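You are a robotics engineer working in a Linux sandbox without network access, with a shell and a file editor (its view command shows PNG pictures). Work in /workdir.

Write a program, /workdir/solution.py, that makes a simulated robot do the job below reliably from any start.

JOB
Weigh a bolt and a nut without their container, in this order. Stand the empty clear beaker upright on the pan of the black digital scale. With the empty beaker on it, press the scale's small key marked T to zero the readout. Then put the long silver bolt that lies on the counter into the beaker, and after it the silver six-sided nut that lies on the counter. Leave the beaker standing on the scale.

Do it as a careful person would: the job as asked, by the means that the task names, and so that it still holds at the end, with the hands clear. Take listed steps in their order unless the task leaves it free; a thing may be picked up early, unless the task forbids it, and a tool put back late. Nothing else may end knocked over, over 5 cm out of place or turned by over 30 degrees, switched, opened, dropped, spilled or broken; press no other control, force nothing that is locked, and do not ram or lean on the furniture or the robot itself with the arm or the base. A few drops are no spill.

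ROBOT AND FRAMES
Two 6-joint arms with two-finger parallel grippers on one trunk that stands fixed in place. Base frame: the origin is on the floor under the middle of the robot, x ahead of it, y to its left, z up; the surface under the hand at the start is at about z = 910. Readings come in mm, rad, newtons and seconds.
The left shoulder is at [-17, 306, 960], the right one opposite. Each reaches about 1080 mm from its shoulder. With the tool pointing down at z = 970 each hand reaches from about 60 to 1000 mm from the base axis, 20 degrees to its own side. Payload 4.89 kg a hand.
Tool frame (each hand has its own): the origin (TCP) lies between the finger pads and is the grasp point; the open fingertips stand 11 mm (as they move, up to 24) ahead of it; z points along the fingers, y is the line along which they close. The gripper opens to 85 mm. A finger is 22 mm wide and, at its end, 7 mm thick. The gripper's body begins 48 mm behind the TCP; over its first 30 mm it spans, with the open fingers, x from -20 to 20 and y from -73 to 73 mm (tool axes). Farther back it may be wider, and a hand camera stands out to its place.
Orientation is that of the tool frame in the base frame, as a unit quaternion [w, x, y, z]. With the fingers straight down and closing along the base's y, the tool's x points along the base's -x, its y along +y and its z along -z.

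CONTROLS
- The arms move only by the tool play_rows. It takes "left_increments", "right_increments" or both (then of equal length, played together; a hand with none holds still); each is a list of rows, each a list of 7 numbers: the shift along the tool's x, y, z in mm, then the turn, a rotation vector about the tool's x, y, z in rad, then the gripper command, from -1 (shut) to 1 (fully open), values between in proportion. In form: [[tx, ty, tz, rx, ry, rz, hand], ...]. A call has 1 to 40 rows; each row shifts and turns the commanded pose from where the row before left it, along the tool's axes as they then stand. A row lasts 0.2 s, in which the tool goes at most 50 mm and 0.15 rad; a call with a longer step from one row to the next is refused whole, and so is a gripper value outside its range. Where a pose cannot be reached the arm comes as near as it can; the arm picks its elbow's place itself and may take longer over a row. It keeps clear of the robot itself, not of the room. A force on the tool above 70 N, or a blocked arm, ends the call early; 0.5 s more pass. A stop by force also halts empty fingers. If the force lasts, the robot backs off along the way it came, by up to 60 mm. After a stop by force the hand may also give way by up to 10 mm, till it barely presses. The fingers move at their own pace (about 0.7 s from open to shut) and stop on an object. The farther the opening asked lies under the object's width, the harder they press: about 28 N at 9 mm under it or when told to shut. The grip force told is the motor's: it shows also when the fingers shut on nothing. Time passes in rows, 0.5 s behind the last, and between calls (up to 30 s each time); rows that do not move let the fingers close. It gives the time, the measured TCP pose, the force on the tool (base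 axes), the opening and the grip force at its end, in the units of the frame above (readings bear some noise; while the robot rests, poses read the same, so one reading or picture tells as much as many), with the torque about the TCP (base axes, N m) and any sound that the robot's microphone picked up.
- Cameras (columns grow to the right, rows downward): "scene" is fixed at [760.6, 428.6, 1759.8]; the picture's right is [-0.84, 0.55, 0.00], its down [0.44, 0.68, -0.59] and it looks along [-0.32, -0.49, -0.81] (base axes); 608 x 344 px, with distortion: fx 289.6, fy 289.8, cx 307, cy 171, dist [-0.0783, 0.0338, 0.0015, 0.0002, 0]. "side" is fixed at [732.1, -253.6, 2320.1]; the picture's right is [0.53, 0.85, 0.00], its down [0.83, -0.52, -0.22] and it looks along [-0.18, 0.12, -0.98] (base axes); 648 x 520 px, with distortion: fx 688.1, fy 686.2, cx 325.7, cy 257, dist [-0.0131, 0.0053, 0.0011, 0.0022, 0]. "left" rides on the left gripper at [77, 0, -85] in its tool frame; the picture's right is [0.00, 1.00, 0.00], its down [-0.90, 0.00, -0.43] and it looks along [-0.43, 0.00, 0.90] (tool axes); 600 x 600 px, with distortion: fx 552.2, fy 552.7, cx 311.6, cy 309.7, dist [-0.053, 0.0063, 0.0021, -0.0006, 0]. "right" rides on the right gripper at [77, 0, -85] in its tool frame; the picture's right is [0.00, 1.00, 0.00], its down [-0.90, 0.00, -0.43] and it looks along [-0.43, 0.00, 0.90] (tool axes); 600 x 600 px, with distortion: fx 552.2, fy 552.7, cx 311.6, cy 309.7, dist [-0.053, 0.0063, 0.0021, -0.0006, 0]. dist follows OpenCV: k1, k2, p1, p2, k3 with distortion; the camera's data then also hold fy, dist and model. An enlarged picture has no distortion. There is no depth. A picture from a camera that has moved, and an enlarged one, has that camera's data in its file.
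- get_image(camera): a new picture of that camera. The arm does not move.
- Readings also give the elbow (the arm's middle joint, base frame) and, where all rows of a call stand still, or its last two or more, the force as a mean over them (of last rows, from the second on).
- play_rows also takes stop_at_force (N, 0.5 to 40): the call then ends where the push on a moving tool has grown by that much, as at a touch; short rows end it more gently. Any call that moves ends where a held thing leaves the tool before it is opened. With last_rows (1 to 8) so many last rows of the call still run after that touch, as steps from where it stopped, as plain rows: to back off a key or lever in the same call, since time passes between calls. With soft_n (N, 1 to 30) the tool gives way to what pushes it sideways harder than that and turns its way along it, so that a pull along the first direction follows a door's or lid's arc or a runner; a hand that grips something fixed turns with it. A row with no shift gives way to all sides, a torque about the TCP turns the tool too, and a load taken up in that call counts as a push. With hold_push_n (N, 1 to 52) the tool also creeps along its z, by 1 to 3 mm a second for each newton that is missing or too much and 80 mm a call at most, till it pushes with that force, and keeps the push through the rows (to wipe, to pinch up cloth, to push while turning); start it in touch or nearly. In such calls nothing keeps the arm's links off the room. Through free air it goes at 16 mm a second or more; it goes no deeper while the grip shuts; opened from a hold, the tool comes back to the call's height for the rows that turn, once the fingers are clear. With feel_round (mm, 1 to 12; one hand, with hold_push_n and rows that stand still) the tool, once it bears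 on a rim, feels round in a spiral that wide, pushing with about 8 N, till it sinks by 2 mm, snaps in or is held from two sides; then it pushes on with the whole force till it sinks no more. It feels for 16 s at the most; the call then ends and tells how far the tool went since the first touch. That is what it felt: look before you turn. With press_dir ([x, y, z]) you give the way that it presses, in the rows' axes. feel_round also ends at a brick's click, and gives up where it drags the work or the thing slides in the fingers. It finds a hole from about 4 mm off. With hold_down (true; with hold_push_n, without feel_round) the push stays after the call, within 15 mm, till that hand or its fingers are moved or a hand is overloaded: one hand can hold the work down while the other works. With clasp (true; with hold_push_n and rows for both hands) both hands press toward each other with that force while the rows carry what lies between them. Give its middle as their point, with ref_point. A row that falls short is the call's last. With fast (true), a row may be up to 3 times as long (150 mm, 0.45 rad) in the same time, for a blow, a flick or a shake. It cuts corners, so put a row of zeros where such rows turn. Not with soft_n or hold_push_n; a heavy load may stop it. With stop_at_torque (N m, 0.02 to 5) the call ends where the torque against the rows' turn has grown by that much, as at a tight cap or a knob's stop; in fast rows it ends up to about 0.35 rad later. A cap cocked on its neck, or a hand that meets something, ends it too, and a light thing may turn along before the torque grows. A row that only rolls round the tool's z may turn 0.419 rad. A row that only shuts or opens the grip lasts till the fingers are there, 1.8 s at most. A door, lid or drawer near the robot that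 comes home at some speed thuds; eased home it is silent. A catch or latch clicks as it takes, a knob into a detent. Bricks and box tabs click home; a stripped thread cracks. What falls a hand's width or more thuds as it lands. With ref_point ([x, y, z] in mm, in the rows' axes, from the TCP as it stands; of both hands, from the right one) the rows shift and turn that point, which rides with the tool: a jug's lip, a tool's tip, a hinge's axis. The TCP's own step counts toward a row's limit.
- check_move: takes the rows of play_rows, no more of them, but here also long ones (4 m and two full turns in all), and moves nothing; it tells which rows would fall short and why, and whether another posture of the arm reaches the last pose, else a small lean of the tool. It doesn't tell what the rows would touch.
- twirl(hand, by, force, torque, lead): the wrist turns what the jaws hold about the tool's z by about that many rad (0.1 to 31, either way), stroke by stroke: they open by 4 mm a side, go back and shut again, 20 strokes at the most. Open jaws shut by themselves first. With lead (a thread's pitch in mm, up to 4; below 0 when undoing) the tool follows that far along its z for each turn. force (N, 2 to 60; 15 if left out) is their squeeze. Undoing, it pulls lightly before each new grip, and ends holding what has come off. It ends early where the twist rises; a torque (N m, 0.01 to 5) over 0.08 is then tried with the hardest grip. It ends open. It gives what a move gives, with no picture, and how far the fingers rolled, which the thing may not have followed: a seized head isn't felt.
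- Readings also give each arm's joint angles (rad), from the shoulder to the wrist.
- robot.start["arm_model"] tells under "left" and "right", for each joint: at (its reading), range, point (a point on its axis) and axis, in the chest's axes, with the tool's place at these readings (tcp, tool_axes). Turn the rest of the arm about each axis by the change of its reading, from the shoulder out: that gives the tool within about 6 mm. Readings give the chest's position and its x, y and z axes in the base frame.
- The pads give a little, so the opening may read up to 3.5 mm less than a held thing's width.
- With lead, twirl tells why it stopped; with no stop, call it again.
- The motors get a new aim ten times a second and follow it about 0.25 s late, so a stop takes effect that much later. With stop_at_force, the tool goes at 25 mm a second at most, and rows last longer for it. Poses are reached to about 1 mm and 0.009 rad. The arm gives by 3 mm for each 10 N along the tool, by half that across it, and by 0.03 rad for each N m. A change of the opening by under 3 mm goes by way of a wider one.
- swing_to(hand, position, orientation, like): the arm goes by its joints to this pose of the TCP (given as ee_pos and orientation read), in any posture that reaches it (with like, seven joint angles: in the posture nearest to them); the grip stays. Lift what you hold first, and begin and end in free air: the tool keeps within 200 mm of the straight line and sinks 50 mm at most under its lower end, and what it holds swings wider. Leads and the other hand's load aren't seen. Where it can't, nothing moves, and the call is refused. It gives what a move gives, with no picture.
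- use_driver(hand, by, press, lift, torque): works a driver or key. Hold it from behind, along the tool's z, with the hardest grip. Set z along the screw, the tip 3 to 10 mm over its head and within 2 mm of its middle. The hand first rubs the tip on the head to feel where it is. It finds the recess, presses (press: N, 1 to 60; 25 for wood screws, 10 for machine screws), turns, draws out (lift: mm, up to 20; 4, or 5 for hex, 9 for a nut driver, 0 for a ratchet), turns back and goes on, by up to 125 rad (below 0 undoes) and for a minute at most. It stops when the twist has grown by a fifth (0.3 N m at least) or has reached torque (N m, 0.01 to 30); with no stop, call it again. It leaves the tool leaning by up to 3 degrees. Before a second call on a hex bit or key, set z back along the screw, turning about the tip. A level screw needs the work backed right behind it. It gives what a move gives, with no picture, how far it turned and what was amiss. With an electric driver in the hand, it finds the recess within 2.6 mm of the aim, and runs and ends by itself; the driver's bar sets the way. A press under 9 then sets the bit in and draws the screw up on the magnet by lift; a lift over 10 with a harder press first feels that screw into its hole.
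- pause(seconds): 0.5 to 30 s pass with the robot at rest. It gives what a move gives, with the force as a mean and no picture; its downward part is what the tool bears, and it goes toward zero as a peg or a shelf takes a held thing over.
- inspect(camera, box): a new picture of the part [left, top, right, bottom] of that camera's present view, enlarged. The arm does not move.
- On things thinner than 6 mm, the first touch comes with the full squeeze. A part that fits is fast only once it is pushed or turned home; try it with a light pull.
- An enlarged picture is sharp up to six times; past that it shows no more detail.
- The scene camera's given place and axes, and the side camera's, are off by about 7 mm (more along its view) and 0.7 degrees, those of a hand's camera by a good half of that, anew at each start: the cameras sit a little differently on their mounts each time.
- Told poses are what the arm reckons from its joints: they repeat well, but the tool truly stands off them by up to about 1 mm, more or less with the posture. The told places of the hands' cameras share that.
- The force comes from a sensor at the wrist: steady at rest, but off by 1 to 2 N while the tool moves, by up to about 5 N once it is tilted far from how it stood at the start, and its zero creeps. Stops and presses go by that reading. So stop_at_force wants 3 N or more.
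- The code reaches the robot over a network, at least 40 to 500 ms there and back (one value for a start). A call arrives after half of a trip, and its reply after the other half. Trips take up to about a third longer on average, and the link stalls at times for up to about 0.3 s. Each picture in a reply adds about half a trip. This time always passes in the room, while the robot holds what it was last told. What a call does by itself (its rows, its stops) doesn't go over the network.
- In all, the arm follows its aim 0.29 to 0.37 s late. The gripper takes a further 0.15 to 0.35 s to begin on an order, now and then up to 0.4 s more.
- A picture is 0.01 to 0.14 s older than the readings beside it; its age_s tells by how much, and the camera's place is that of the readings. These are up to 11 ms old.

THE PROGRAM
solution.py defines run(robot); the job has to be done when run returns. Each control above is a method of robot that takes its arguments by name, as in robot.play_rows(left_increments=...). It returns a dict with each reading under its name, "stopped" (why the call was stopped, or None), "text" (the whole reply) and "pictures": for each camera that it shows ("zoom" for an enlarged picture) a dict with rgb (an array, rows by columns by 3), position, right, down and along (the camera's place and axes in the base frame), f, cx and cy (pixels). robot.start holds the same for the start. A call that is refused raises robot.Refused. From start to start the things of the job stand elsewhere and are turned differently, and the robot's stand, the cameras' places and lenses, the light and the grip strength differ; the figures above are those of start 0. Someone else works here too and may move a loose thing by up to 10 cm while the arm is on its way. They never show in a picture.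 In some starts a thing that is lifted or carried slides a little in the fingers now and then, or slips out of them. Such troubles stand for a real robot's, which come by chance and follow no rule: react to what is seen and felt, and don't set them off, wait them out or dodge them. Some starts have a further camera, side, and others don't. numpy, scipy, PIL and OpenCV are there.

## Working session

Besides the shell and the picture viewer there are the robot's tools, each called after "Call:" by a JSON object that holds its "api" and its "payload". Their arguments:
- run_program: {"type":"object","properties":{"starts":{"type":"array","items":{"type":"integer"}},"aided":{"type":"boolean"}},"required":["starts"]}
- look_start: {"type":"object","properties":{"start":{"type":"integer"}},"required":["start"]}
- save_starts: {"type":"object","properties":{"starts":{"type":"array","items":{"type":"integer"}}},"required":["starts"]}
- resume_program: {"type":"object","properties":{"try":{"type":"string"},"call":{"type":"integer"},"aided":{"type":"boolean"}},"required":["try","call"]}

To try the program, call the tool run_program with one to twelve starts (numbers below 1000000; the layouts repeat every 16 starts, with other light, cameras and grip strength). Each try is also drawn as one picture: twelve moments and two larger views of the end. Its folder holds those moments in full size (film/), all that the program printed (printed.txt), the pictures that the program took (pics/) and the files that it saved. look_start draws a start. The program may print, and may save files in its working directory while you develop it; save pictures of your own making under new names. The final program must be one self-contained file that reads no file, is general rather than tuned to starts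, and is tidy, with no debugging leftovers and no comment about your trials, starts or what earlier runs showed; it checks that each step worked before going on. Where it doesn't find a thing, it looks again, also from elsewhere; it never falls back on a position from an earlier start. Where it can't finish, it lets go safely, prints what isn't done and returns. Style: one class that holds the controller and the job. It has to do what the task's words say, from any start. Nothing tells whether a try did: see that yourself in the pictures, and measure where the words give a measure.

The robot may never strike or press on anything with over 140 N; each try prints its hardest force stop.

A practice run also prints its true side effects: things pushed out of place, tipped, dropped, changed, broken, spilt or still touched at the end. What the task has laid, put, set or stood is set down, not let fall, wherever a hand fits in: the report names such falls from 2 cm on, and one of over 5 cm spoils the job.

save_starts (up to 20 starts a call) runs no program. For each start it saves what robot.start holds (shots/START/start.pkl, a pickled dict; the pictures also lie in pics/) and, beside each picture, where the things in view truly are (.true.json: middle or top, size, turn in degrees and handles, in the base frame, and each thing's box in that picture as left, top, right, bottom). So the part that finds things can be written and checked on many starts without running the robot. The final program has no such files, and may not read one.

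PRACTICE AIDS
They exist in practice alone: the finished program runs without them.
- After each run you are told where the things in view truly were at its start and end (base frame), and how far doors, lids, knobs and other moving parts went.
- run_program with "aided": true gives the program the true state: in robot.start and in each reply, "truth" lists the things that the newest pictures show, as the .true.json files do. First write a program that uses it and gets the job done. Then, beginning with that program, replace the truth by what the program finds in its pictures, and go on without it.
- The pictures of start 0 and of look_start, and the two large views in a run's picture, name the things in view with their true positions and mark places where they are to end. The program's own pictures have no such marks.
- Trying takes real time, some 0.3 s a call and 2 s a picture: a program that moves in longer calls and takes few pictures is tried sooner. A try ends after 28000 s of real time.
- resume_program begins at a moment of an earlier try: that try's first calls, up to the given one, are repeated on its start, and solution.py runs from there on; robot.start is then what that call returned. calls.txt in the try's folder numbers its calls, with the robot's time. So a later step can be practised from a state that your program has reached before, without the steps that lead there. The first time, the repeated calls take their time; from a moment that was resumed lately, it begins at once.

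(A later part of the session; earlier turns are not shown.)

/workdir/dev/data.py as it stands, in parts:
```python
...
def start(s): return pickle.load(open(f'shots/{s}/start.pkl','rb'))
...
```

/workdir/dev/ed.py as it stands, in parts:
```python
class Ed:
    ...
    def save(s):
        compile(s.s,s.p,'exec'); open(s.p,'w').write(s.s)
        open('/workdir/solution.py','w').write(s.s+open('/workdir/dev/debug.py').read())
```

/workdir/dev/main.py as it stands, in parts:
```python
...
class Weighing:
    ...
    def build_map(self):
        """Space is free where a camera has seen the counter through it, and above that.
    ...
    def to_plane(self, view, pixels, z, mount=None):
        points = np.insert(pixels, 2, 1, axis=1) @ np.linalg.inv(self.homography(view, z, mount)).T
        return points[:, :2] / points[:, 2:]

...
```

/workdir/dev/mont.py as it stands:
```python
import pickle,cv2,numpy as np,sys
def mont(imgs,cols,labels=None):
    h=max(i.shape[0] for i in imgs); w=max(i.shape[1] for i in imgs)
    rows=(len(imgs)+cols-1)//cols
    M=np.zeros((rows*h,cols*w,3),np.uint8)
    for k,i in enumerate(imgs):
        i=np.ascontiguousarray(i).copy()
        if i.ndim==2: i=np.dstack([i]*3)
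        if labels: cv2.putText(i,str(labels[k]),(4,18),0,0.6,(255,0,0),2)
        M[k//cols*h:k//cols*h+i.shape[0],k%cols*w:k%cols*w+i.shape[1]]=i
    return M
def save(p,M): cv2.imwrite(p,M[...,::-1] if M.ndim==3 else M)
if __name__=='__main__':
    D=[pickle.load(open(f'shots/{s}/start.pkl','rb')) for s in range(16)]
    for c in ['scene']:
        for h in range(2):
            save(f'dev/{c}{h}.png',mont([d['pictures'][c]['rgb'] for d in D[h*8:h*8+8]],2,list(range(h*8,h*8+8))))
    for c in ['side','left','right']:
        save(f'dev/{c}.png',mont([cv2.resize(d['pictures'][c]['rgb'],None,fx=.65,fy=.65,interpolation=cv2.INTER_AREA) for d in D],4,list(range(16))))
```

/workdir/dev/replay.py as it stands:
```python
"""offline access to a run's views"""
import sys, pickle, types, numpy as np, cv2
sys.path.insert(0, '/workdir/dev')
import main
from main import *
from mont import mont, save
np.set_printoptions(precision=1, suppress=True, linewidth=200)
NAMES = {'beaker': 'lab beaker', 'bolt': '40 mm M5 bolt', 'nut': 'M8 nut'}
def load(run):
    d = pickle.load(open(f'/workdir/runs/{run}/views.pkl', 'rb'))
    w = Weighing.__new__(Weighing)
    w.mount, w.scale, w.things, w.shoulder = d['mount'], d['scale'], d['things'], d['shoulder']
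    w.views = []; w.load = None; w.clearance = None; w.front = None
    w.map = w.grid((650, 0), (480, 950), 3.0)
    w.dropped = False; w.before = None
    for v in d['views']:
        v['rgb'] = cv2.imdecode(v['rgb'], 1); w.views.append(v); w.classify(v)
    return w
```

```bash
cd /workdir; echo ---9; cut -c1-170 runs/008_start9/log.txt | head -40; echo ---3; grep -n "STEP put" runs/008_start3/log.txt | head -1; awk '/STEP put/{f=1} f' runs/008_start3/log.txt | cut -c1-220 | head -60; echo ---4;  awk '/STEP put/{f=1} f' runs/008_start4/log.txt | cut -c1-220 | head -40
```

```text
---9
   0.0 STEP find the scale
   0.0    look left 0
   0.0    look right 1
   4.1    l 16 [ 381.   540.2 1259.9] yaw -0 lean 0 w 85.1   
   4.1    look left 2
   7.3    r 9 [ 379.6 -539.8 1260.5] yaw -0 lean 0 w 85.1   
   7.3    look right 3
  10.9    l 11 [ 380.6  220.5 1259.8] yaw -0 lean 0 w 85.1   
  10.9    look left 4
  10.9    look scene 4
  15.7    l 13 [ 271.3 -128.7 1122.5] yaw -0 lean 24 w 85.1   
  15.7 TROUBLE the left hand did not get to its pose
  15.7 STEP find the scale
  19.0    l 12 [ 380.   219.9 1259.2] yaw -0 lean 0 w 85.1   
  19.0    look left 5
  19.0    look scene 5
  23.8    l 13 [ 271.1 -130.4 1122.6] yaw -0 lean 24 w 85.1   
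  23.8 TROUBLE the left hand did not get to its pose
  23.8 STEP find the scale
  27.1    l 12 [ 378.9  221.5 1258.8] yaw 0 lean 0 w 85.1   
  27.1    look left 6
  27.1    look scene 6
  31.9    l 13 [ 270.7 -130.1 1121.2] yaw 0 lean 24 w 85.1   
  31.9 TROUBLE the left hand did not get to its pose
  31.9 STEP find the scale
  35.2    l 12 [ 379.   221.7 1258. ] yaw 0 lean 0 w 85.1   
  35.2    look left 7
  35.2    look scene 7
  40.0    l 13 [ 270.3 -130.  1122.1] yaw -0 lean 24 w 85.1   
  40.0 TROUBLE the left hand did not get to its pose
  40.0 STEP find the scale
  43.3    l 12 [ 379.   220.5 1260.2] yaw -0 lean 0 w 85.1   
  43.3    look left 8
  43.3    look scene 8
  48.1    l 13 [ 270.8 -129.2 1122.8] yaw 0 lean 24 w 85.1   
  48.1 TROUBLE the left hand did not get to its pose
  48.1 STEP find the scale
  51.4    l 12 [ 382.2  220.  1258.6] yaw -1 lean 0 w 85.1   
  51.4    look left 9
  51.4    look scene 9
---3
92: 109.4 STEP put the bolt into the beaker
 109.4 STEP put the bolt into the beaker
 113.2    r 13 [ 382.  -539.8 1260.3] yaw 0 lean 0 w 85.1   
 118.1    l 20 [ 517.8 -159.8 1130. ] yaw -130 lean 25 w 85.1   
 118.1    look left 22
 118.1    detect bolt in [22] [] true ([459.0, 288.0, 914.0], 40.0)
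 118.1    detect bolt in [21] [] true ([459.0, 288.0, 914.0], 40.0)
 118.1    detect bolt in [20] [] true ([459.0, 288.0, 914.0], 40.0)
 118.1    detect bolt in [19] [] true ([459.0, 288.0, 914.0], 40.0)
 118.1    detect bolt in [18] [(array([ 674.2, -226.8]), 74, 910.0, -139.89, 47.9)] true ([459.0, 288.0, 914.0], 40.0)
 123.9    l 20 [ 380.5  540.3 1260. ] yaw 0 lean 0 w 85.1   
 127.3    r 13 [ 627.3 -226.6 1085.4] yaw 0 lean 0 w 85.1   
 127.3    look right 23
 127.3    detect bolt in [23] [] true ([459.0, 288.0, 914.0], 40.0)
 127.3    detect bolt in [17] [(array([ 670.7, -256.9]), 74, 910.0, -139.93, 48.0)] true ([459.0, 288.0, 914.0], 40.0)
 129.6    l 4 [ 380.7  540.2 1260. ] yaw 0 lean 0 w 85.1   
 131.2    r 4 [ 623.5 -256.1 1086.1] yaw 0 lean 0 w 85.1   
 131.2    look right 24
 131.2    detect bolt in [24] [] true ([459.0, 288.0, 914.0], 40.0)
 131.2    detect bolt in [16] [(array([ 630.1, -433.7]), 75, 910.0, -127.2, 43.6)] true ([459.0, 288.0, 914.0], 40.0)
 133.5    l 4 [ 380.6  540.3 1260. ] yaw 0 lean 0 w 85.1   
 136.0    r 8 [ 582.5 -433.4 1086. ] yaw 0 lean 0 w 85.1   
 136.0    look right 25
 136.0    detect bolt in [25] [(array([ 658.9, -560.7]), 90, 910.0, -130.67, 55.4)] true ([459.0, 288.0, 914.0], 40.0)
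 138.3    l 4 [ 380.5  540.3 1260. ] yaw -0 lean 0 w 85.1   
 140.5    r 7 [ 598.5 -588.7 1122.4] yaw 27 lean 1 w 85.1   
 140.5    look right 26
 142.7    l 4 [ 379.5  540.8 1260.3] yaw -0 lean 0 w 85.1   
 144.3    r 4 [ 599.6 -592.  1122.5] yaw 30 lean 2 w 85.1   
 144.3    look right 27
 146.6    l 4 [ 379.3  540.9 1260.3] yaw -0 lean 0 w 85.1   
 149.4    r 10 [ 599.8 -535.8 1122.8] yaw -27 lean 2 w 85.1   
 149.4 TROUBLE the right hand did not get to its pose
 149.4 STEP put the bolt into the beaker
 151.1    l 4 [ 379.7  539.7 1260.6] yaw -0 lean 0 w 85.1   
 153.3    r 7 [ 608.5 -559.6 1095. ] yaw 1 lean 3 w 85.1   
 153.3 TROUBLE the right hand did not get to its pose
 153.3 STEP put the bolt into the beaker
 154.9    r 4 [ 611.  -560.3 1084.7] yaw 0 lean 1 w 85.1   
 154.9    look right 28
 154.9    detect bolt in [28] [(array([ 680.1, -684.7]), 104, 910.0, -126.56, 41.3)] true ([459.0, 288.0, 914.0], 40.0)
 157.6    r 6 [ 528.8 -558.7 1122.5] yaw -0 lean 5 w 85.1   
 157.6 TROUBLE the right hand did not get to its pose
 157.6 STEP put the bolt into the beaker
 160.0    r 8 [ 629.8 -699.6 1088.7] yaw 21 lean 4 w 85.1   
 160.0 TROUBLE the right hand did not get to its pose
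 160.0 STEP put the bolt into the beaker
 161.7    r 4 [ 627.9 -697.7 1089.5] yaw 20 lean 2 w 85.1   
 161.7 TROUBLE the right hand did not get to its pose
 161.7 STEP put the bolt into the beaker
 163.3    r 4 [ 625.5 -702.  1091. ] yaw 20 lean 1 w 85.1   
 163.3 TROUBLE the right hand did not get to its pose
 163.3 STEP put the bolt into the beaker
 164.4    r 4 [ 628.7 -701.9 1087.5] yaw 20 lean 3 w 85.1  stopped in row 2 (right hand): the force on the tool passed its limit at 83 
 164.4 TROUBLE the right hand did not get to its pose
 164.4 STEP put the bolt into the beaker
 166.1    r 4 [ 626.9 -703.3 1089.1] yaw 20 lean 2 w 85.1   
 166.1 TROUBLE the right hand did not get to its pose
 166.1 STEP take the hands clear
 166.1 STEP take the hands clear
 169.1    r 11 [ 401.6 -537.2 1277.5] yaw 0 lean 4 w 85.1   
---4
 125.9 STEP put the bolt into the beaker
 131.0    l 15 [ 537.6  104.9 1128.3] yaw -90 lean 25 w 85.0   
 131.0    look left 23
 131.0    detect bolt in [23] [] true ([414.0, 493.0, 914.0], -105.0)
 131.0    detect bolt in [22] [] true ([414.0, 493.0, 914.0], -105.0)
 131.0    detect bolt in [21] [] true ([414.0, 493.0, 914.0], -105.0)
 131.0    detect bolt in [20] [] true ([414.0, 493.0, 914.0], -105.0)
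 131.0    detect bolt in [19] [] true ([414.0, 493.0, 914.0], -105.0)
 131.0    detect bolt in [18] [] true ([414.0, 493.0, 914.0], -105.0)
 131.0    detect bolt in [17] [] true ([414.0, 493.0, 914.0], -105.0)
 131.0    detect bolt in [16] [] true ([414.0, 493.0, 914.0], -105.0)
 131.0    detect bolt in [15] [] true ([414.0, 493.0, 914.0], -105.0)
 131.0    detect bolt in [14] [(array([ 588.6, -148.8]), -151, 910.0, -39.94, 45.6)] true ([414.0, 493.0, 914.0], -105.0)
 137.3    l 15 [ 378.8  539.8 1260.3] yaw 0 lean 0 w 85.0   
 141.3    r 14 [ 541.  -148.1 1086.2] yaw 0 lean 0 w 85.0   
 141.3    look right 24
 141.3    detect bolt in [24] [] true ([414.0, 493.0, 914.0], -105.0)
 141.3    detect bolt in [13] [] true ([414.0, 493.0, 914.0], -105.0)
 141.3    detect bolt in [12] [(array([251.5, 264.1]), 86, 910.0, -134.14, 50.8)] true ([414.0, 493.0, 914.0], -105.0)
 146.5    r 14 [ 380.1 -539.7 1260.8] yaw 0 lean 0 w 85.0   
 150.2    l 12 [ 203.1  263.9 1086.7] yaw 0 lean 0 w 85.0   
 150.2    look left 25
 150.2    detect bolt in [25] [(array([178.2, 319. ]), 92, 910.0, -87.77, 44.0)] true ([414.0, 493.0, 914.0], -105.0)
 150.2    plan bolt left [178.2 317.5 935.7] gap 26.0 room 168.9
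 153.4    l 1 [ 203.1  263.9 1086.7] yaw 0 lean 0 w 25.9   
 157.7    l 15 [177.9 317.5 967.5] yaw -89 lean 20 w 25.9   
 157.7    look left 26
 157.7    detect bolt in [26] [] true ([414.0, 493.0, 914.0], -105.0)
 157.7 TROUBLE there is no clear way for the arm
 157.7 STEP put the bolt into the beaker
 157.7 TROUBLE there is no clear way for the arm
 157.7 STEP put the bolt into the beaker
 157.7 TROUBLE there is no clear way for the arm
 157.7 STEP put the bolt into the beaker
 157.7 TROUBLE there is no clear way for the arm
 157.7 STEP put the bolt into the beaker
 157.7 TROUBLE there is no clear way for the arm
 157.7 STEP put the bolt into the beaker
 157.7 TROUBLE there is no clear way for the arm
 157.7 STEP put the bolt into the beaker
```

```bash
cd /workdir; for s in 11 1; do echo ---$s; awk '/STEP put/{f=1} f' runs/008_start$s/log.txt | grep -v "\[\] true" | cut -c1-200 | head -$([ $s = 11 ] && echo 75 || echo 150); done
```

```text
---11
 113.0 STEP put the bolt into the beaker
 116.8    r 12 [ 378.9 -538.3 1260.2] yaw 0 lean 0 w 85.3   
 122.1    l 22 [ 509.4 -238.3 1128.2] yaw -150 lean 25 w 85.3   
 122.1    look left 23
 122.1    detect bolt in [23] [(array([599.2, -27.5]), 114, 910.0, -202.66, 47.6)] true ([600.0, -24.0, 914.0], 112.0)
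 124.4    r 4 [ 379.  -539.1 1260.3] yaw 0 lean 0 w 85.3   
 128.3    l 15 [ 574.3   14.2 1086.6] yaw -60 lean 0 w 85.3   
 128.3    look left 24
 128.3    detect bolt in [24] [(array([601.4, -24.2]), 113, 910.0, -9.5, 45.6)] true ([600.0, -24.0, 914.0], 112.0)
 128.3    plan bolt left [601.4 -24.2 933.7] gap 26.0 room 72.1
 130.6    r 4 [ 379.4 -539.8 1260.4] yaw 0 lean 0 w 85.3   
 132.2    l 1 [ 574.3   14.  1086.5] yaw -60 lean 0 w 25.6   
 134.2    l 6 [601.7 -24.2 965. ] yaw -67 lean 0 w 25.6   
 134.2    look left 25
 134.2    detect bolt in [25] [(array([602.5, -23.9]), 115, 910.0, -11.39, 45.0)] true ([600.0, -24.0, 914.0], 112.0)
 136.8    l 6 [602.8 -23.7 938.7] yaw -67 lean 0 w 25.6 3.5  
 138.7    l 8 [602.6 -23.3 933.9] yaw -67 lean 0 w 25.6 3 stopped in row 6 (left hand): the force on the tool changed by as much as w 
 140.4    l 4 [602.9 -23.6 935.7] yaw -67 lean 0 w 25.6   
 140.4    look left 26
 142.5    l 1 [602.7 -23.4 936.8] yaw -67 lean 0 w 6.7   
 142.5         TRUE 40 mm M5 bolt ([603.0, -23.0, 914.0], 112.0, 13)
 144.6    l 6 [602.2 -24.3 968. ] yaw -67 lean 0 w 6.7   
 144.6         TRUE 40 mm M5 bolt ([603.0, -23.0, 945.0], 112.0, 13)
 147.2    l 7 [538.  -96.  968.6] yaw -90 lean 0 w 6.7   
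 147.2         TRUE 40 mm M5 bolt ([539.0, -95.0, 946.0], 89.0, 13)
 149.4    l 7 [ 537.8  -95.9 1063.4] yaw -90 lean 0 w 6.7   
 149.4         TRUE 40 mm M5 bolt ([539.0, -95.0, 1041.0], 89.0, 14)
 152.1    l 9 [ 537.4 -221.1 1063.3] yaw -90 lean 0 w 6.7   
 152.1         TRUE 40 mm M5 bolt ([538.0, -221.0, 1041.0], 88.0, 14)
 153.7    l 4 [ 537.4 -220.9 1063.5] yaw -90 lean 0 w 6.7   
 153.7    look left 27
 153.7    detect beaker in [27] [(array([ 432.6, -189.3]), 30, 928.0, 0.24, 0.0)] true ([537.0, -219.0, 975.0], -42.0)
 153.7 TROUBLE the beaker is no longer seen on the pan
 156.2    l 5 [ 538.  -221.3 1088.1] yaw -90 lean 0 w 6.7   
 156.2         TRUE 40 mm M5 bolt ([539.0, -221.0, 1065.0], 88.0, 14)
 159.4    l 11 [542.  -74.8 960.5] yaw -90 lean 0 w 6.7   
 159.4         TRUE lab beaker ([527.0, -186.0, 962.0], -3.0, 89)
 159.4         TRUE 40 mm M5 bolt ([543.0, -74.0, 938.0], 89.0, 14)
 163.7    l 30 [541.7 -74.9 936.7] yaw -90 lean 0 w 6.7 3 stopped in row 18 (left hand): the force on the tool changed by as much as  
 163.7         TRUE lab beaker ([519.0, -186.0, 961.0], -4.0, 89)
 163.7         TRUE 40 mm M5 bolt ([543.0, -74.0, 914.0], 89.0, 14)
 165.2    l 1 [541.7 -75.  936.7] yaw -90 lean 0 w 22.9   
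 165.2         TRUE 40 mm M5 bolt ([542.0, -74.0, 914.0], 89.0, 0)
 167.5    l 7 [541.5 -75.1 994.2] yaw -90 lean 0 w 22.9   
 167.5 STEP put the bolt into the beaker
 172.1    l 19 [ 382.9  541.4 1259.7] yaw -0 lean 0 w 22.9   
 175.4    r 12 [ 403.7 -188.6 1156.5] yaw 0 lean 0 w 85.3   
 175.4    look right 28
 178.1    l 4 [ 381.8  541.5 1259.6] yaw 0 lean 0 w 22.9   
 180.2    r 6 [ 361.9 -140.3 1230.5] yaw 0 lean 0 w 85.3   
 180.2    look right 29
 182.6    l 4 [ 381.7  540.6 1259.4] yaw 0 lean 0 w 22.9   
 185.5    r 10 [ 362.6 -419.5 1230.7] yaw 0 lean 0 w 85.3   
 185.5    look right 30
 187.9    l 4 [ 380.7  540.7 1259.4] yaw 0 lean 0 w 22.9   
 191.2    r 12 [ 643.2 -139.3 1231.5] yaw 0 lean 0 w 85.3   
 191.2    look right 31
 195.2    r 12 [ 363.5  140.5 1231.4] yaw 0 lean 0 w 85.3   
 195.2    look right 32
 200.4    r 17 [ 649.2 -380.4 1230.5] yaw -20 lean 0 w 85.3   
 200.4    look right 33
 204.2    r 11 [ 379.  -539.6 1259.5] yaw -0 lean 0 w 85.3   
 207.9    l 14 [ 642.6  139.2 1231.2] yaw 0 lean 0 w 22.9   
 209.6    l 1 [ 642.6  139.4 1231.4] yaw 0 lean 0 w 85.3   
 209.6    look left 34
 214.0    l 14 [ 380.3  540.2 1259.1] yaw 0 lean 0 w 85.3   
 216.3    r 7 [ 362.3 -699.7 1230.9] yaw -0 lean 0 w 85.3   
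 216.3    look right 35
 219.6    r 8 [ 581.3 -699.1 1200.9] yaw -0 lean 11 w 85.3   
 219.6    look right 36
 223.2    r 9 [ 379.4 -540.4 1259.8] yaw -0 lean 0 w 85.3   
 225.3    l 6 [ 363.8  420.3 1231.6] yaw 0 lean 0 w 85.3   
 225.3    look left 37
 229.1    l 10 [ 643.8  419.9 1231.1] yaw -0 lean 0 w 85.3   
 229.1    look left 38
---1
 113.5 STEP put the bolt into the beaker
 118.6    r 18 [ 380.5 -540.3 1260.6] yaw -0 lean 0 w 84.7   
 122.6    l 16 [ 539.8   34.3 1129.6] yaw -90 lean 25 w 85.1   
 122.6    look left 22
 122.6    detect bolt in [22] [(array([613.9, 218.9]), 177, 910.0, -172.88, 47.1)] true ([612.0, 220.0, 914.0], -3.0)
 125.1    r 4 [ 380.5 -540.1 1260.7] yaw 0 lean 0 w 84.7   
 127.8    l 9 [ 590.   260.1 1087. ] yaw -60 lean 0 w 85.1   
 127.8    look left 23
 127.8    detect bolt in [23] [(array([613.9, 222. ]), 177, 910.0, -6.86, 47.1)] true ([612.0, 220.0, 914.0], -3.0)
 127.8    plan bolt left [613.9 222.  933.7] gap 26.0 room 36.3
 130.1    r 4 [ 380.5 -540.2 1259.6] yaw 0 lean 0 w 84.7   
 131.7    l 1 [ 590.   260.3 1087. ] yaw -60 lean 0 w 26.3   
 134.8    l 11 [614.4 221.4 966.4] yaw -3 lean 0 w 26.3   
 134.8    look left 24
 134.8    detect bolt in [24] [(array([613.5, 220.1]), 177, 910.0, -5.28, 46.8)] true ([612.0, 220.0, 914.0], -3.0)
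 137.3    l 6 [613.7 219.7 938.9] yaw -3 lean 0 w 26.3 3.5  
 139.3    l 8 [613.5 219.8 934.1] yaw -3 lean 0 w 26.3 3 stopped in row 6 (left hand): the force on the tool changed by as much as w 
 141.0    l 4 [613.7 219.7 935.9] yaw -3 lean 0 w 26.3   
 141.0    look left 25
 141.0    detect bolt in [25] [(array([613. , 220.1]), 176, 910.0, -19.64, 45.8)] true ([612.0, 220.0, 914.0], -3.0)
 143.1    l 1 [613.7 219.8 935.9] yaw -3 lean 0 w 6.7   
 143.1         TRUE 40 mm M5 bolt ([612.0, 219.0, 914.0], -4.0, 19)
 145.1    l 6 [613.4 219.8 967.9] yaw -3 lean 0 w 6.7   
 145.1         TRUE 40 mm M5 bolt ([611.0, 219.0, 946.0], -4.0, 19)
 147.5    l 14 [582.2 210.1 966.8] yaw -39 lean 0 w 0.0  stopped in row 8 (left hand): the held thing left the tool; the commanded p 
 147.5         TRUE 40 mm M5 bolt ([608.0, 217.0, 913.0], -9.0, 60)
 150.4    l 10 [ 581.6  210.1 1065.9] yaw -38 lean 0 w 0.0   
 150.4 TROUBLE the bolt slipped out of the fingers
 150.4 STEP put the bolt into the beaker
 152.1    r 4 [ 380.5 -540.2 1259.6] yaw 0 lean 0 w 84.7   
 155.2    l 11 [ 538.7   34.1 1129.1] yaw -90 lean 25 w 0.0   
 157.2    l 1 [ 538.8   34.2 1129. ] yaw -90 lean 25 w 85.1   
 157.2    look left 26
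 159.5    r 4 [ 380.5 -540.2 1259.6] yaw 0 lean 0 w 84.7   
 162.2    l 9 [ 573.7  256.4 1087. ] yaw -60 lean 0 w 85.1   
 162.2    look left 27
 162.2    detect bolt in [27] [(array([610.2, 219.7]), 174, 910.0, -12.98, 47.1)] true ([608.0, 217.0, 913.0], -9.0)
 162.2    plan bolt left [610.2 219.7 933.7] gap 26.0 room 34.5
 164.7    r 4 [ 380.2 -540.4 1259.7] yaw 0 lean 0 w 84.7   
 166.6    l 1 [ 573.7  256.4 1087. ] yaw -60 lean 0 w 25.5   
 169.4    l 10 [610.2 219.6 966.3] yaw -7 lean 0 w 25.5   
 169.4    look left 28
 169.4    detect bolt in [28] [(array([609.9, 218. ]), 173, 910.0, -5.92, 46.5)] true ([608.0, 217.0, 913.0], -9.0)
 172.1    l 6 [609.9 218.2 938.9] yaw -7 lean 0 w 25.5 3.5  
 174.0    l 8 [609.6 218.4 934.1] yaw -7 lean 0 w 25.5 3 stopped in row 6 (left hand): the force on the tool changed by as much as w 
 175.7    l 4 [609.7 218.2 936.1] yaw -7 lean 0 w 25.5   
 175.7    look left 29
 175.7    detect bolt in [29] [(array([609.2, 218.1]), 172, 910.0, -19.75, 45.2)] true ([608.0, 217.0, 913.0], -9.0)
 177.8    l 1 [609.9 217.7 939.9] yaw -7 lean 0 w 0.0   
 177.8         TRUE 40 mm M5 bolt ([607.0, 218.0, 913.0], -9.0, 59)
 179.6    l 1 [610.  217.6 940.1] yaw -7 lean 0 w 25.9   
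 179.6         TRUE 40 mm M5 bolt ([608.0, 222.0, 914.0], -10.0, 0)
 181.5    l 5 [609.7 217.8 965.6] yaw -7 lean 0 w 25.9   
 181.5 TROUBLE the fingers missed the bolt
 181.5 STEP put the bolt into the beaker
 183.1    r 4 [ 379.2 -540.4 1259.9] yaw 0 lean 0 w 84.7   
 185.6    l 7 [ 610.   217.7 1128.2] yaw -7 lean 0 w 25.9   
 189.3    l 14 [ 539.7   34.6 1129.1] yaw -89 lean 25 w 25.9   
 190.9    l 4 [ 539.7   34.7 1129.1] yaw -89 lean 25 w 25.9   
 193.0    l 1 [ 539.8   34.7 1129.2] yaw -90 lean 25 w 85.1   
 193.0    look left 30
 195.4    r 4 [ 379.2 -540.4 1259.9] yaw 0 lean 0 w 84.7   
 198.1    l 9 [ 585.7  259.5 1087.1] yaw -60 lean 0 w 85.1   
 198.1    look left 31
 198.1    detect bolt in [31] [(array([610.5, 223.8]), 171, 910.0, -8.69, 47.0)] true ([608.0, 222.0, 914.0], -10.0)
 198.1    plan bolt left [610.5 223.8 933.7] gap 26.0 room 37.1
 200.7    r 4 [ 380.3 -540.3 1259.8] yaw 0 lean 0 w 84.7   
 202.6    l 1 [ 585.7  259.3 1087.1] yaw -60 lean 0 w 26.3   
 205.5    l 10 [610.4 224.3 966.2] yaw -10 lean 0 w 26.3   
 205.5    look left 32
 205.5    detect bolt in [32] [(array([609.8, 222.5]), 170, 910.0, -6.2, 46.6)] true ([608.0, 222.0, 914.0], -10.0)
 208.0    l 6 [609.4 222.1 938.6] yaw -10 lean 0 w 26.3 3.5  
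 209.9    l 8 [609.9 222.1 934. ] yaw -10 lean 0 w 26.3 3 stopped in row 6 (left hand): the force on the tool changed by as much as w 
 211.6    l 4 [609.8 222.  936. ] yaw -10 lean 0 w 26.3   
 211.6    look left 33
 211.6    detect bolt in [33] [(array([609.2, 222.8]), 170, 910.0, -19.49, 45.4)] true ([608.0, 222.0, 914.0], -10.0)
 213.8    l 1 [609.7 222.3 936.5] yaw -10 lean 0 w 6.7   
 213.8         TRUE 40 mm M5 bolt ([608.0, 222.0, 914.0], -11.0, 9)
 215.8    l 6 [609.6 222.2 967.8] yaw -10 lean 0 w 6.7   
 215.8         TRUE 40 mm M5 bolt ([608.0, 222.0, 945.0], -11.0, 10)
 219.2    l 13 [544.6 196.  967.5] yaw -83 lean 0 w 0.0  stopped in row 12 (left hand): the held thing left the tool; the commanded  
 219.2         TRUE 40 mm M5 bolt ([567.0, 203.0, 913.0], -55.0, 120)
 222.1    l 10 [ 543.8  196.1 1064.9] yaw -82 lean 0 w 0.0   
 222.1 TROUBLE the bolt slipped out of the fingers
 222.1 STEP put the bolt into the beaker
 223.7    r 4 [ 380.2 -540.3 1259.8] yaw 0 lean 0 w 84.7   
 226.0    l 7 [ 539.2   34.6 1129.1] yaw -90 lean 25 w 0.0   
 227.9    l 1 [ 539.2   34.7 1129.2] yaw -90 lean 25 w 85.1   
 227.9    look left 34
 230.2    r 4 [ 380.2 -540.3 1259.9] yaw 0 lean 0 w 84.7   
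 232.9    l 9 [ 585.6  251.6 1086.9] yaw -60 lean 0 w 85.1   
 232.9    look left 35
 232.9    detect bolt in [35] [(array([570.5, 205.5]), 127, 910.0, -41.27, 45.3)] true ([567.0, 203.0, 913.0], -55.0)
 232.9    plan bolt left [570.5 205.5 933.7] gap 26.0 room 30.2
 235.5    r 4 [ 380.3 -540.2 1259.9] yaw 0 lean 0 w 84.7   
 237.3    l 1 [ 585.6  251.5 1086.8] yaw -60 lean 0 w 25.5   
 239.4    l 6 [570.7 205.2 965.6] yaw -53 lean 0 w 25.5   
 239.4    look left 36
 239.4    detect bolt in [36] [(array([570.2, 205. ]), 126, 910.0, -6.4, 45.2)] true ([567.0, 203.0, 913.0], -55.0)
 242.0    l 6 [570.9 205.1 938.5] yaw -54 lean 0 w 25.5 3.5  
 243.9    l 8 [570.9 205.2 934. ] yaw -54 lean 0 w 25.5 3 stopped in row 6 (left hand): the force on the tool changed by as much as w 
 245.6    l 4 [570.9 205.4 935.8] yaw -54 lean 0 w 25.5   
 245.6    look left 37
 247.8    l 1 [570.9 205.4 936.3] yaw -54 lean 0 w 6.7   
 247.8         TRUE 40 mm M5 bolt ([570.0, 205.0, 913.0], -54.0, 106)
 249.9    l 6 [570.6 205.3 968. ] yaw -54 lean 0 w 6.7   
 249.9         TRUE 40 mm M5 bolt ([570.0, 205.0, 945.0], -54.0, 105)
 252.6    l 8 [538.  192.7 968.4] yaw -89 lean 0 w 6.7   
 252.6         TRUE 40 mm M5 bolt ([537.0, 193.0, 945.0], -90.0, 105)
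 255.0    l 7 [ 538.1  192.6 1062.9] yaw -89 lean 0 w 6.7   
 255.0         TRUE 40 mm M5 bolt ([538.0, 193.0, 1040.0], -90.0, 105)
 257.6    l 9 [ 538.7   68.  1062.3] yaw -89 lean 0 w 6.7   
 257.6         TRUE 40 mm M5 bolt ([538.0, 69.0, 1039.0], -90.0, 104)
 257.6    look left 38
 257.6    detect beaker in [38] [(array([539.1,  67. ]), 282, 928.0, 0.39, 0.0)] true ([537.0, 67.0, 975.0], 32.0)
 259.9    l 4 [ 539.9   67.1 1062.4] yaw -89 lean 0 w 6.7   
 259.9         TRUE 40 mm M5 bolt ([539.0, 68.0, 1039.0], -91.0, 98)
 263.1    l 12 [ 539.5   67.  1003.8] yaw -89 lean 0 w 6.7 3  
 263.1         TRUE 40 mm M5 bolt ([539.0, 68.0, 980.0], -91.0, 98)
 264.6    l 1 [ 539.3   67.  1004.2] yaw -90 lean 0 w 12.9   
 264.6         TRUE lab beaker ([538.0, 66.0, 975.0], 33.0, 0)
 264.6         TRUE 40 mm M5 bolt ([536.0, 68.0, 935.0], -108.0, 120)
 266.8    l 7 [ 539.3   66.8 1063. ] yaw -90 lean 0 w 12.9   
 268.6    r 4 [ 380.2 -540.3 1259.9] yaw 0 lean 0 w 84.7   
 271.1    l 7 [ 539.6   34.5 1128.4] yaw -90 lean 25 w 12.9   
 273.2    l 1 [ 539.6   34.6 1128.4] yaw -90 lean 25 w 85.1   
 273.2    look left 39
 273.2 TROUBLE the bolt does not show
 273.2 STEP put the bolt into the beaker
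 275.3    r 4 [ 380.2 -540.3 1259.9] yaw 0 lean 0 w 84.7   
 277.0    l 4 [ 539.6   34.6 1128.4] yaw -90 lean 25 w 85.1   
 277.0    look left 40
 279.3    r 4 [ 380.2 -540.3 1259.9] yaw 0 lean 0 w 84.7   
 283.2    l 15 [ 562.3  210.5 1086.7] yaw 0 lean 0 w 85.1   
 283.2    look left 41
 285.6    r 4 [ 380.2 -540.3 1259.9] yaw 0 lean 0 w 84.7   
 288.4    l 9 [ 363.2  140.  1230.9] yaw 0 lean 0 w 85.1   
 288.4    look left 42
 290.9    r 4 [ 380.1 -540.3 1259.8] yaw -0 lean 0 w 84.7   
 293.8    l 10 [ 643.1  140.  1230.7] yaw 0 lean 0 w 84.7   
 293.8    look left 43
 296.2    r 4 [ 380.1 -540.4 1259.8] yaw -0 lean 0 w 84.7   
 301.3    l 21 [ 611.3  133.3 1104.6] yaw -138 lean 0 w 84.7   
 301.3    look left 44
 303.8    r 4 [ 380.2 -540.3 1259.8] yaw 0 lean 0 w 84.7   
 307.1    l 12 [ 503.7  158.1 1104.9] yaw -69 lean 0 w 85.1   
 307.1    look left 45
 309.7    r 4 [ 380.2 -540.3 1259.9] yaw 0 lean 0 w 84.7   
 312.9    l 12 [ 441.4   67.3 1104.9] yaw -0 lean 0 w 85.1   
 312.9    look left 46
```

```bash
cd /workdir; cat >> dev/replay.py <<'EOF'
def upto(w, n):
    import copy
    u = copy.copy(w); u.views = w.views[:n + 1]; u.things = w.views[n]['things']; u.clearance = None
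    return u
def draw_map(w):
    w.build_map(); c = w.clearance
    h = (c < 0).sum(axis=2)
    img = cv2.applyColorMap(np.uint8(h * 255 / c.shape[2]), cv2.COLORMAP_JET)[..., ::-1].copy()
    img[h == 0] = 230
    img = np.ascontiguousarray(img.transpose(1, 0, 2)[::-1, ::-1])
    def px(x, y): return (int(img.shape[1] - 1 - (y - w.map[0][1, 2]) / 3), int(img.shape[0] - 1 - (x - w.map[0][0, 2]) / 3))
    for x in range(200, 1101, 100):
        for y in range(-900, 901, 100): cv2.circle(img, px(x, y), 2 if (x % 500 == 0 and y % 500 == 0) else 0, (0, 0, 0), -1)
    return img
def overlay(v):
    o = v['rgb'].copy(); o[v['bare']] = o[v['bare']] * 0.6 + np.array([0, 100, 0]); o[v['black']] = o[v['black']] * 0.6 + np.array([100, 0, 0]); return o
EOF
python3 - <<'EOF'
import sys; sys.path.insert(0,'/workdir/dev')
from replay import *
w=load('008_start3')
ims=[w.views[3]['rgb'],overlay(w.views[3]),draw_map(upto(w,11)),w.views[25]['rgb'],overlay(w.views[25]),draw_map(upto(w,25))]
save('/workdir/dev/m.png',mont(ims,3))
EOF
```

```text
(no output)
```

View /workdir/dev/m.png

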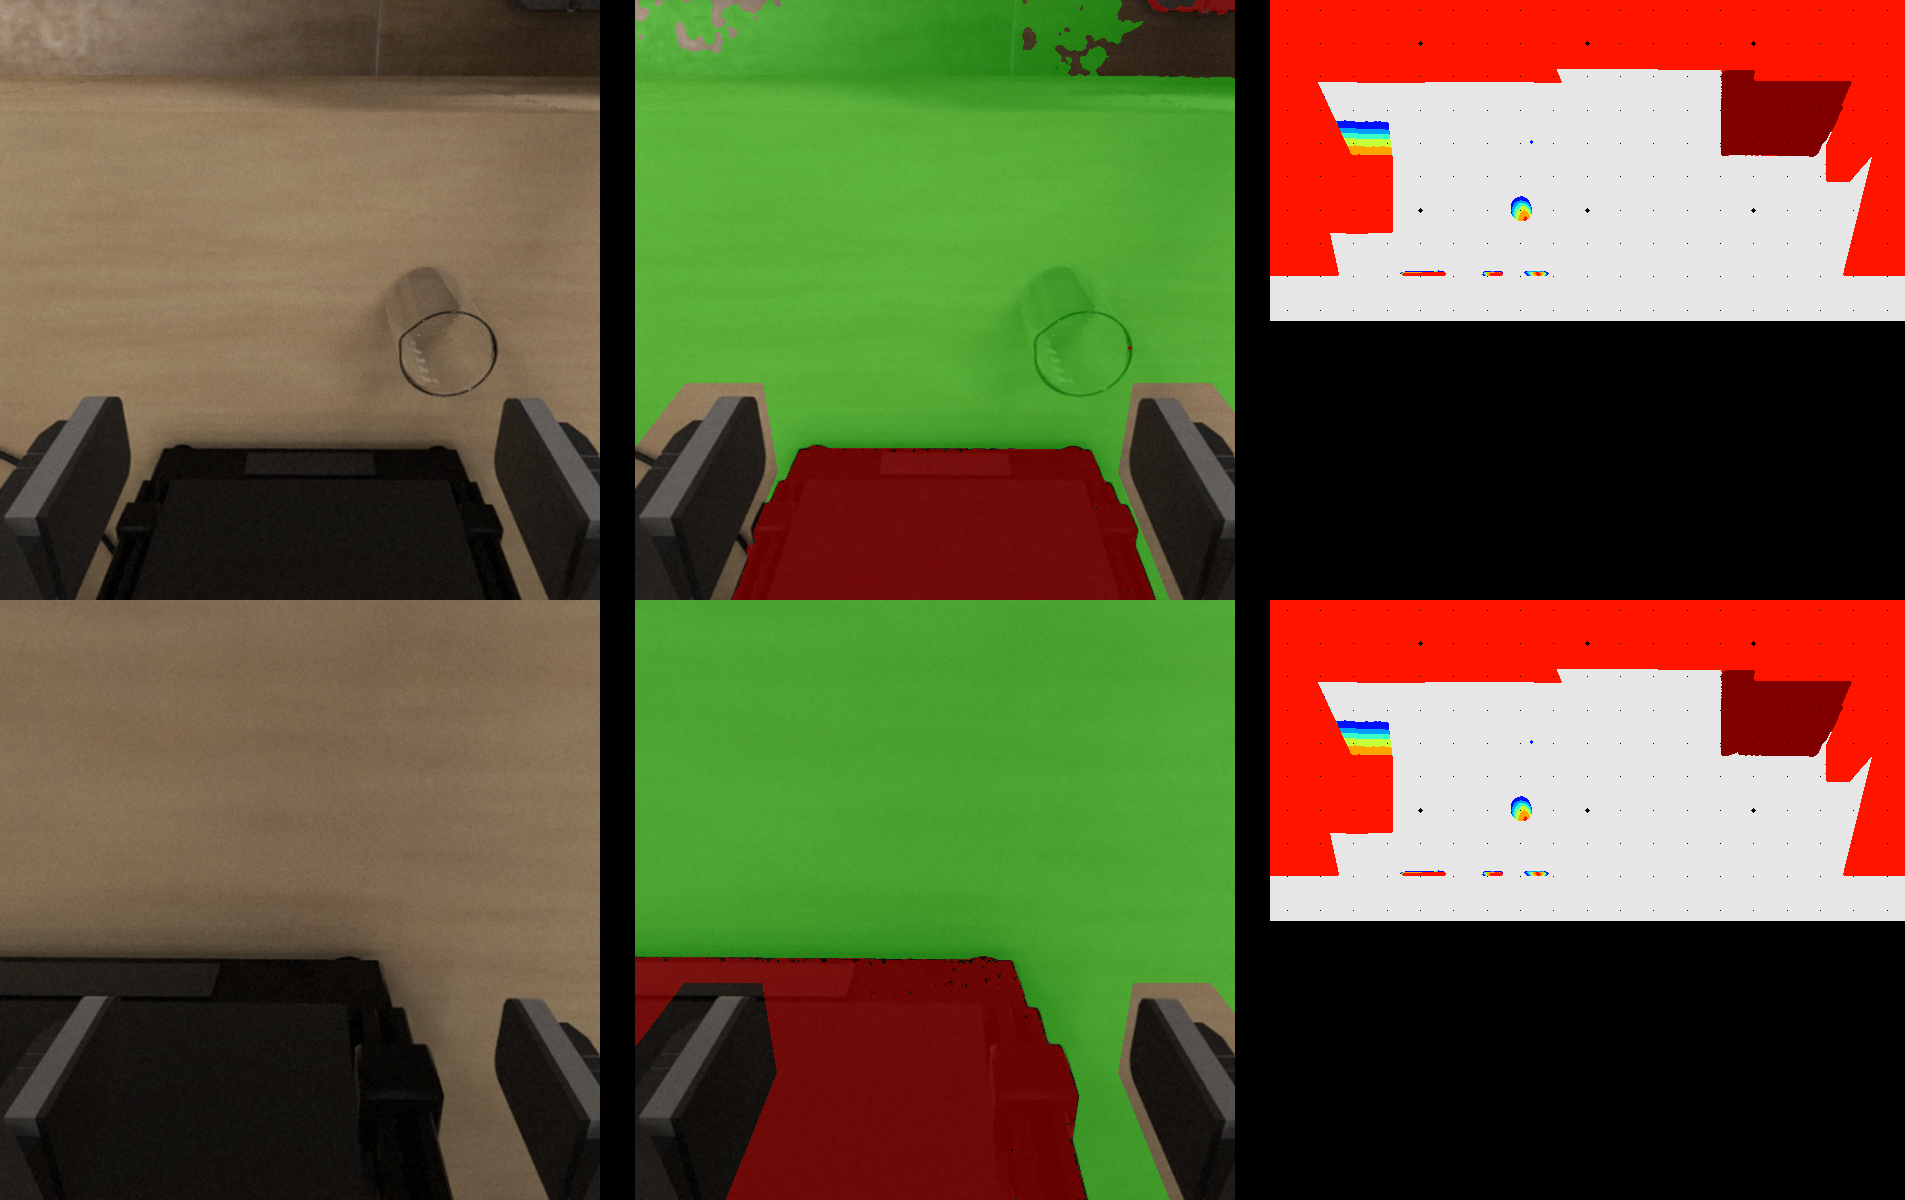

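```bash
cd /workdir; grep -B14 -m1 "left hand did not" runs/008_start5/log.txt | cut -c1-200; echo; grep -B16 -m1 "missed the nut" runs/008_start8/log.txt | cut -c1-200; echo;  grep -B12 -m1 "missed the bolt" runs/008_start5/log.txt | cut -c1-200; sed -n 1,12p runs/008_start9/calls.txt | cut -c1-300; python3 - <<'EOF'
import sys,json,glob; sys.path.insert(0,'/workdir/dev')
from replay import *
st=pickle.load(open('/workdir/shots/9/start.pkl','rb'))
for h in ('left','right'): print(st['arm_model'][h]['range'], st['arm_model'][h]['at'])
seen={}
for f in glob.glob('/workdir/shots/0/pics/*.true.json')+glob.glob('/workdir/shots/0/*.true.json'):
    d=json.load(open(f)); d=d if isinstance(d,list) else d.get('things',d)
    for t in d: seen[t['name']]=t
for n,t in seen.items():
    if 'printer' in n or 'carton' in n: print(t)
a=load('008_start11'); b=load('008_start1'); c=load('008_start3')
print('edge', c.to_plane(c.views[3],np.array([[300.,76]]),910))
save('/workdir/dev/m.png',mont([a.views[23]['rgb'],a.views[27]['rgb'],b.views[38]['rgb'],b.views[22]['rgb'],b.views[39]['rgb'],b.views[29]['rgb']],3))
EOF
```

```text
 209.9    l 1 [ 486.7  238.  1086.6] yaw -40 lean 0 w 25.6   
 212.5    l 9 [523.3 208.7 965.2] yaw -84 lean 0 w 25.6   
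 212.5    look left 36
 212.5    detect bolt in [36] [(array([525.1, 207.9]), 95, 910.0, -14.48, 46.5)] true ([524.0, 208.0, 913.0], 94.0)
 215.0    l 6 [525.4 207.6 938.4] yaw -84 lean 0 w 25.6 3.5  
 216.8    l 8 [525.8 207.3 934.1] yaw -84 lean 0 w 25.6 3 stopped in row 6 (left hand): the force on the tool changed by as much as w 
 218.4    l 4 [525.4 207.5 936. ] yaw -84 lean 0 w 25.6   
 218.4    look left 37
 218.4    detect bolt in [37] [] true ([524.0, 208.0, 913.0], 94.0)
 220.5    l 1 [525.4 207.4 936.5] yaw -84 lean 0 w 6.8   
 220.5         TRUE 40 mm M5 bolt ([526.0, 208.0, 913.0], 95.0, 96)
 222.5    l 6 [525.  207.6 967.9] yaw -84 lean 0 w 0.0   
 222.5         TRUE 40 mm M5 bolt ([527.0, 200.0, 913.0], 95.0, 120)
 223.5    l 10 [525.1 207.6 967.7] yaw -84 lean 0 w 0.0  stopped in row 1 (left hand): the held thing left the tool; the commanded p 
 223.5 TROUBLE the left hand did not get to its pose

 370.7    r 10 [ 732.9 -134.9  965.9] yaw 136 lean 0 w 30.3   
 370.7    look right 65
 370.7    detect nut in [65] [(array([ 731.6, -131.1]), 74, 910.0, -13.8, 17.3)] true ([806.0, 335.0, 913.0], 13.0)
 370.7    plan nut right [ 737.6 -134.8  933.4] gap 30.0 room 11.2
 373.3    l 4 [ 379.9  539.9 1259.8] yaw -0 lean 0 w 85.2   
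 375.2    r 5 [ 737.6 -135.3  965.6] yaw 149 lean 0 w 30.3   
 375.2    look right 66
 375.2    detect nut in [66] [(array([ 732.8, -129.5]), 74, 910.0, -17.3, 19.6)] true ([806.0, 335.0, 913.0], 13.0)
 377.8    r 6 [ 738.7 -133.4  938.3] yaw 149 lean 0 w 30.3 3.5  
 379.7    r 8 [ 738.7 -133.1  933.8] yaw 149 lean 0 w 30.3 3 stopped in row 6 (right hand): the force on the tool changed by as much as  
 381.4    r 4 [ 738.8 -133.1  935.8] yaw 149 lean 0 w 30.3   
 381.4    look right 67
 381.4    detect nut in [67] [] true ([806.0, 335.0, 913.0], 13.0)
 383.5    r 1 [ 738.7 -133.1  935.7] yaw 149 lean 0 w 0.0   
 385.0    r 1 [ 738.8 -133.1  935.7] yaw 149 lean 0 w 30.0   
 386.9    r 5 [ 738.7 -133.2  965.8] yaw 149 lean 0 w 30.0   
 386.9 TROUBLE the fingers missed the nut

 182.0    look left 32
 182.0    detect bolt in [32] [(array([523.3, 208.1]), 92, 910.0, -12.65, 46.7)] true ([522.0, 208.0, 913.0], 91.0)
 184.5    l 6 [523.4 208.3 938.7] yaw -86 lean 0 w 25.9 3.5  
 186.4    l 8 [523.6 208.1 934.1] yaw -86 lean 0 w 25.9 3 stopped in row 6 (left hand): the force on the tool changed by as much as w 
 188.0    l 4 [523.4 208.2 936. ] yaw -86 lean 0 w 25.9   
 188.0    look left 33
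 188.0    detect bolt in [33] [] true ([522.0, 208.0, 913.0], 91.0)
 189.9    l 1 [523.7 208.1 940. ] yaw -86 lean 0 w 0.0   
 189.9         TRUE 40 mm M5 bolt ([523.0, 207.0, 913.0], 93.0, 120)
 192.0    l 1 [523.6 208.2 940.3] yaw -86 lean 0 w 25.9   
 192.0         TRUE 40 mm M5 bolt ([524.0, 208.0, 913.0], 94.0, 120)
 193.8    l 5 [523.3 208.  965.9] yaw -86 lean 0 w 25.9   
 193.8 TROUBLE the fingers missed the bolt
1 4.1 s play_rows
2 4.4 s get_image
3 7.3 s play_rows
4 7.6 s get_image
5 10.9 s play_rows
6 11.2 s get_image
7 11.6 s get_image
8 15.7 s play_rows
9 19.0 s play_rows
10 19.3 s get_image
11 19.7 s get_image
12 23.8 s play_rows
[[-2.96706, 2.96706], [-1.65806, 1.95477], [0.0, 0.0], [0.03491, 2.86234], [-1.15192, 4.76475], [-2.96706, 2.96706], [-3.05433, 3.05433]] [0.71384, 0.14992, 0.0, 1.21335, 1.36363, 1.57062, 0.71349]
[[-2.96706, 2.96706], [-1.65806, 1.95477], [0.0, 0.0], [0.03491, 2.86234], [-1.15192, 4.76475], [-2.96706, 2.96706], [-3.05433, 3.05433]] [-0.12252, -0.392, 0.0, 1.43152, 1.0376, 1.57115, -0.12305]
{'name': 'black printer door', 'centre': [648.0, -542.0, 1132.0], 'handles': [[636.0, -646.0, 1113.0]], 'moves': 'turns', 'axis': [0.0, 0.0, -1.0], 'pivot': [647.0, -418.0, 910.0], 'now': 0.0, 'shut_open': [0.0, 100.0]}
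edge [[ 320.7 -548.3]]
```

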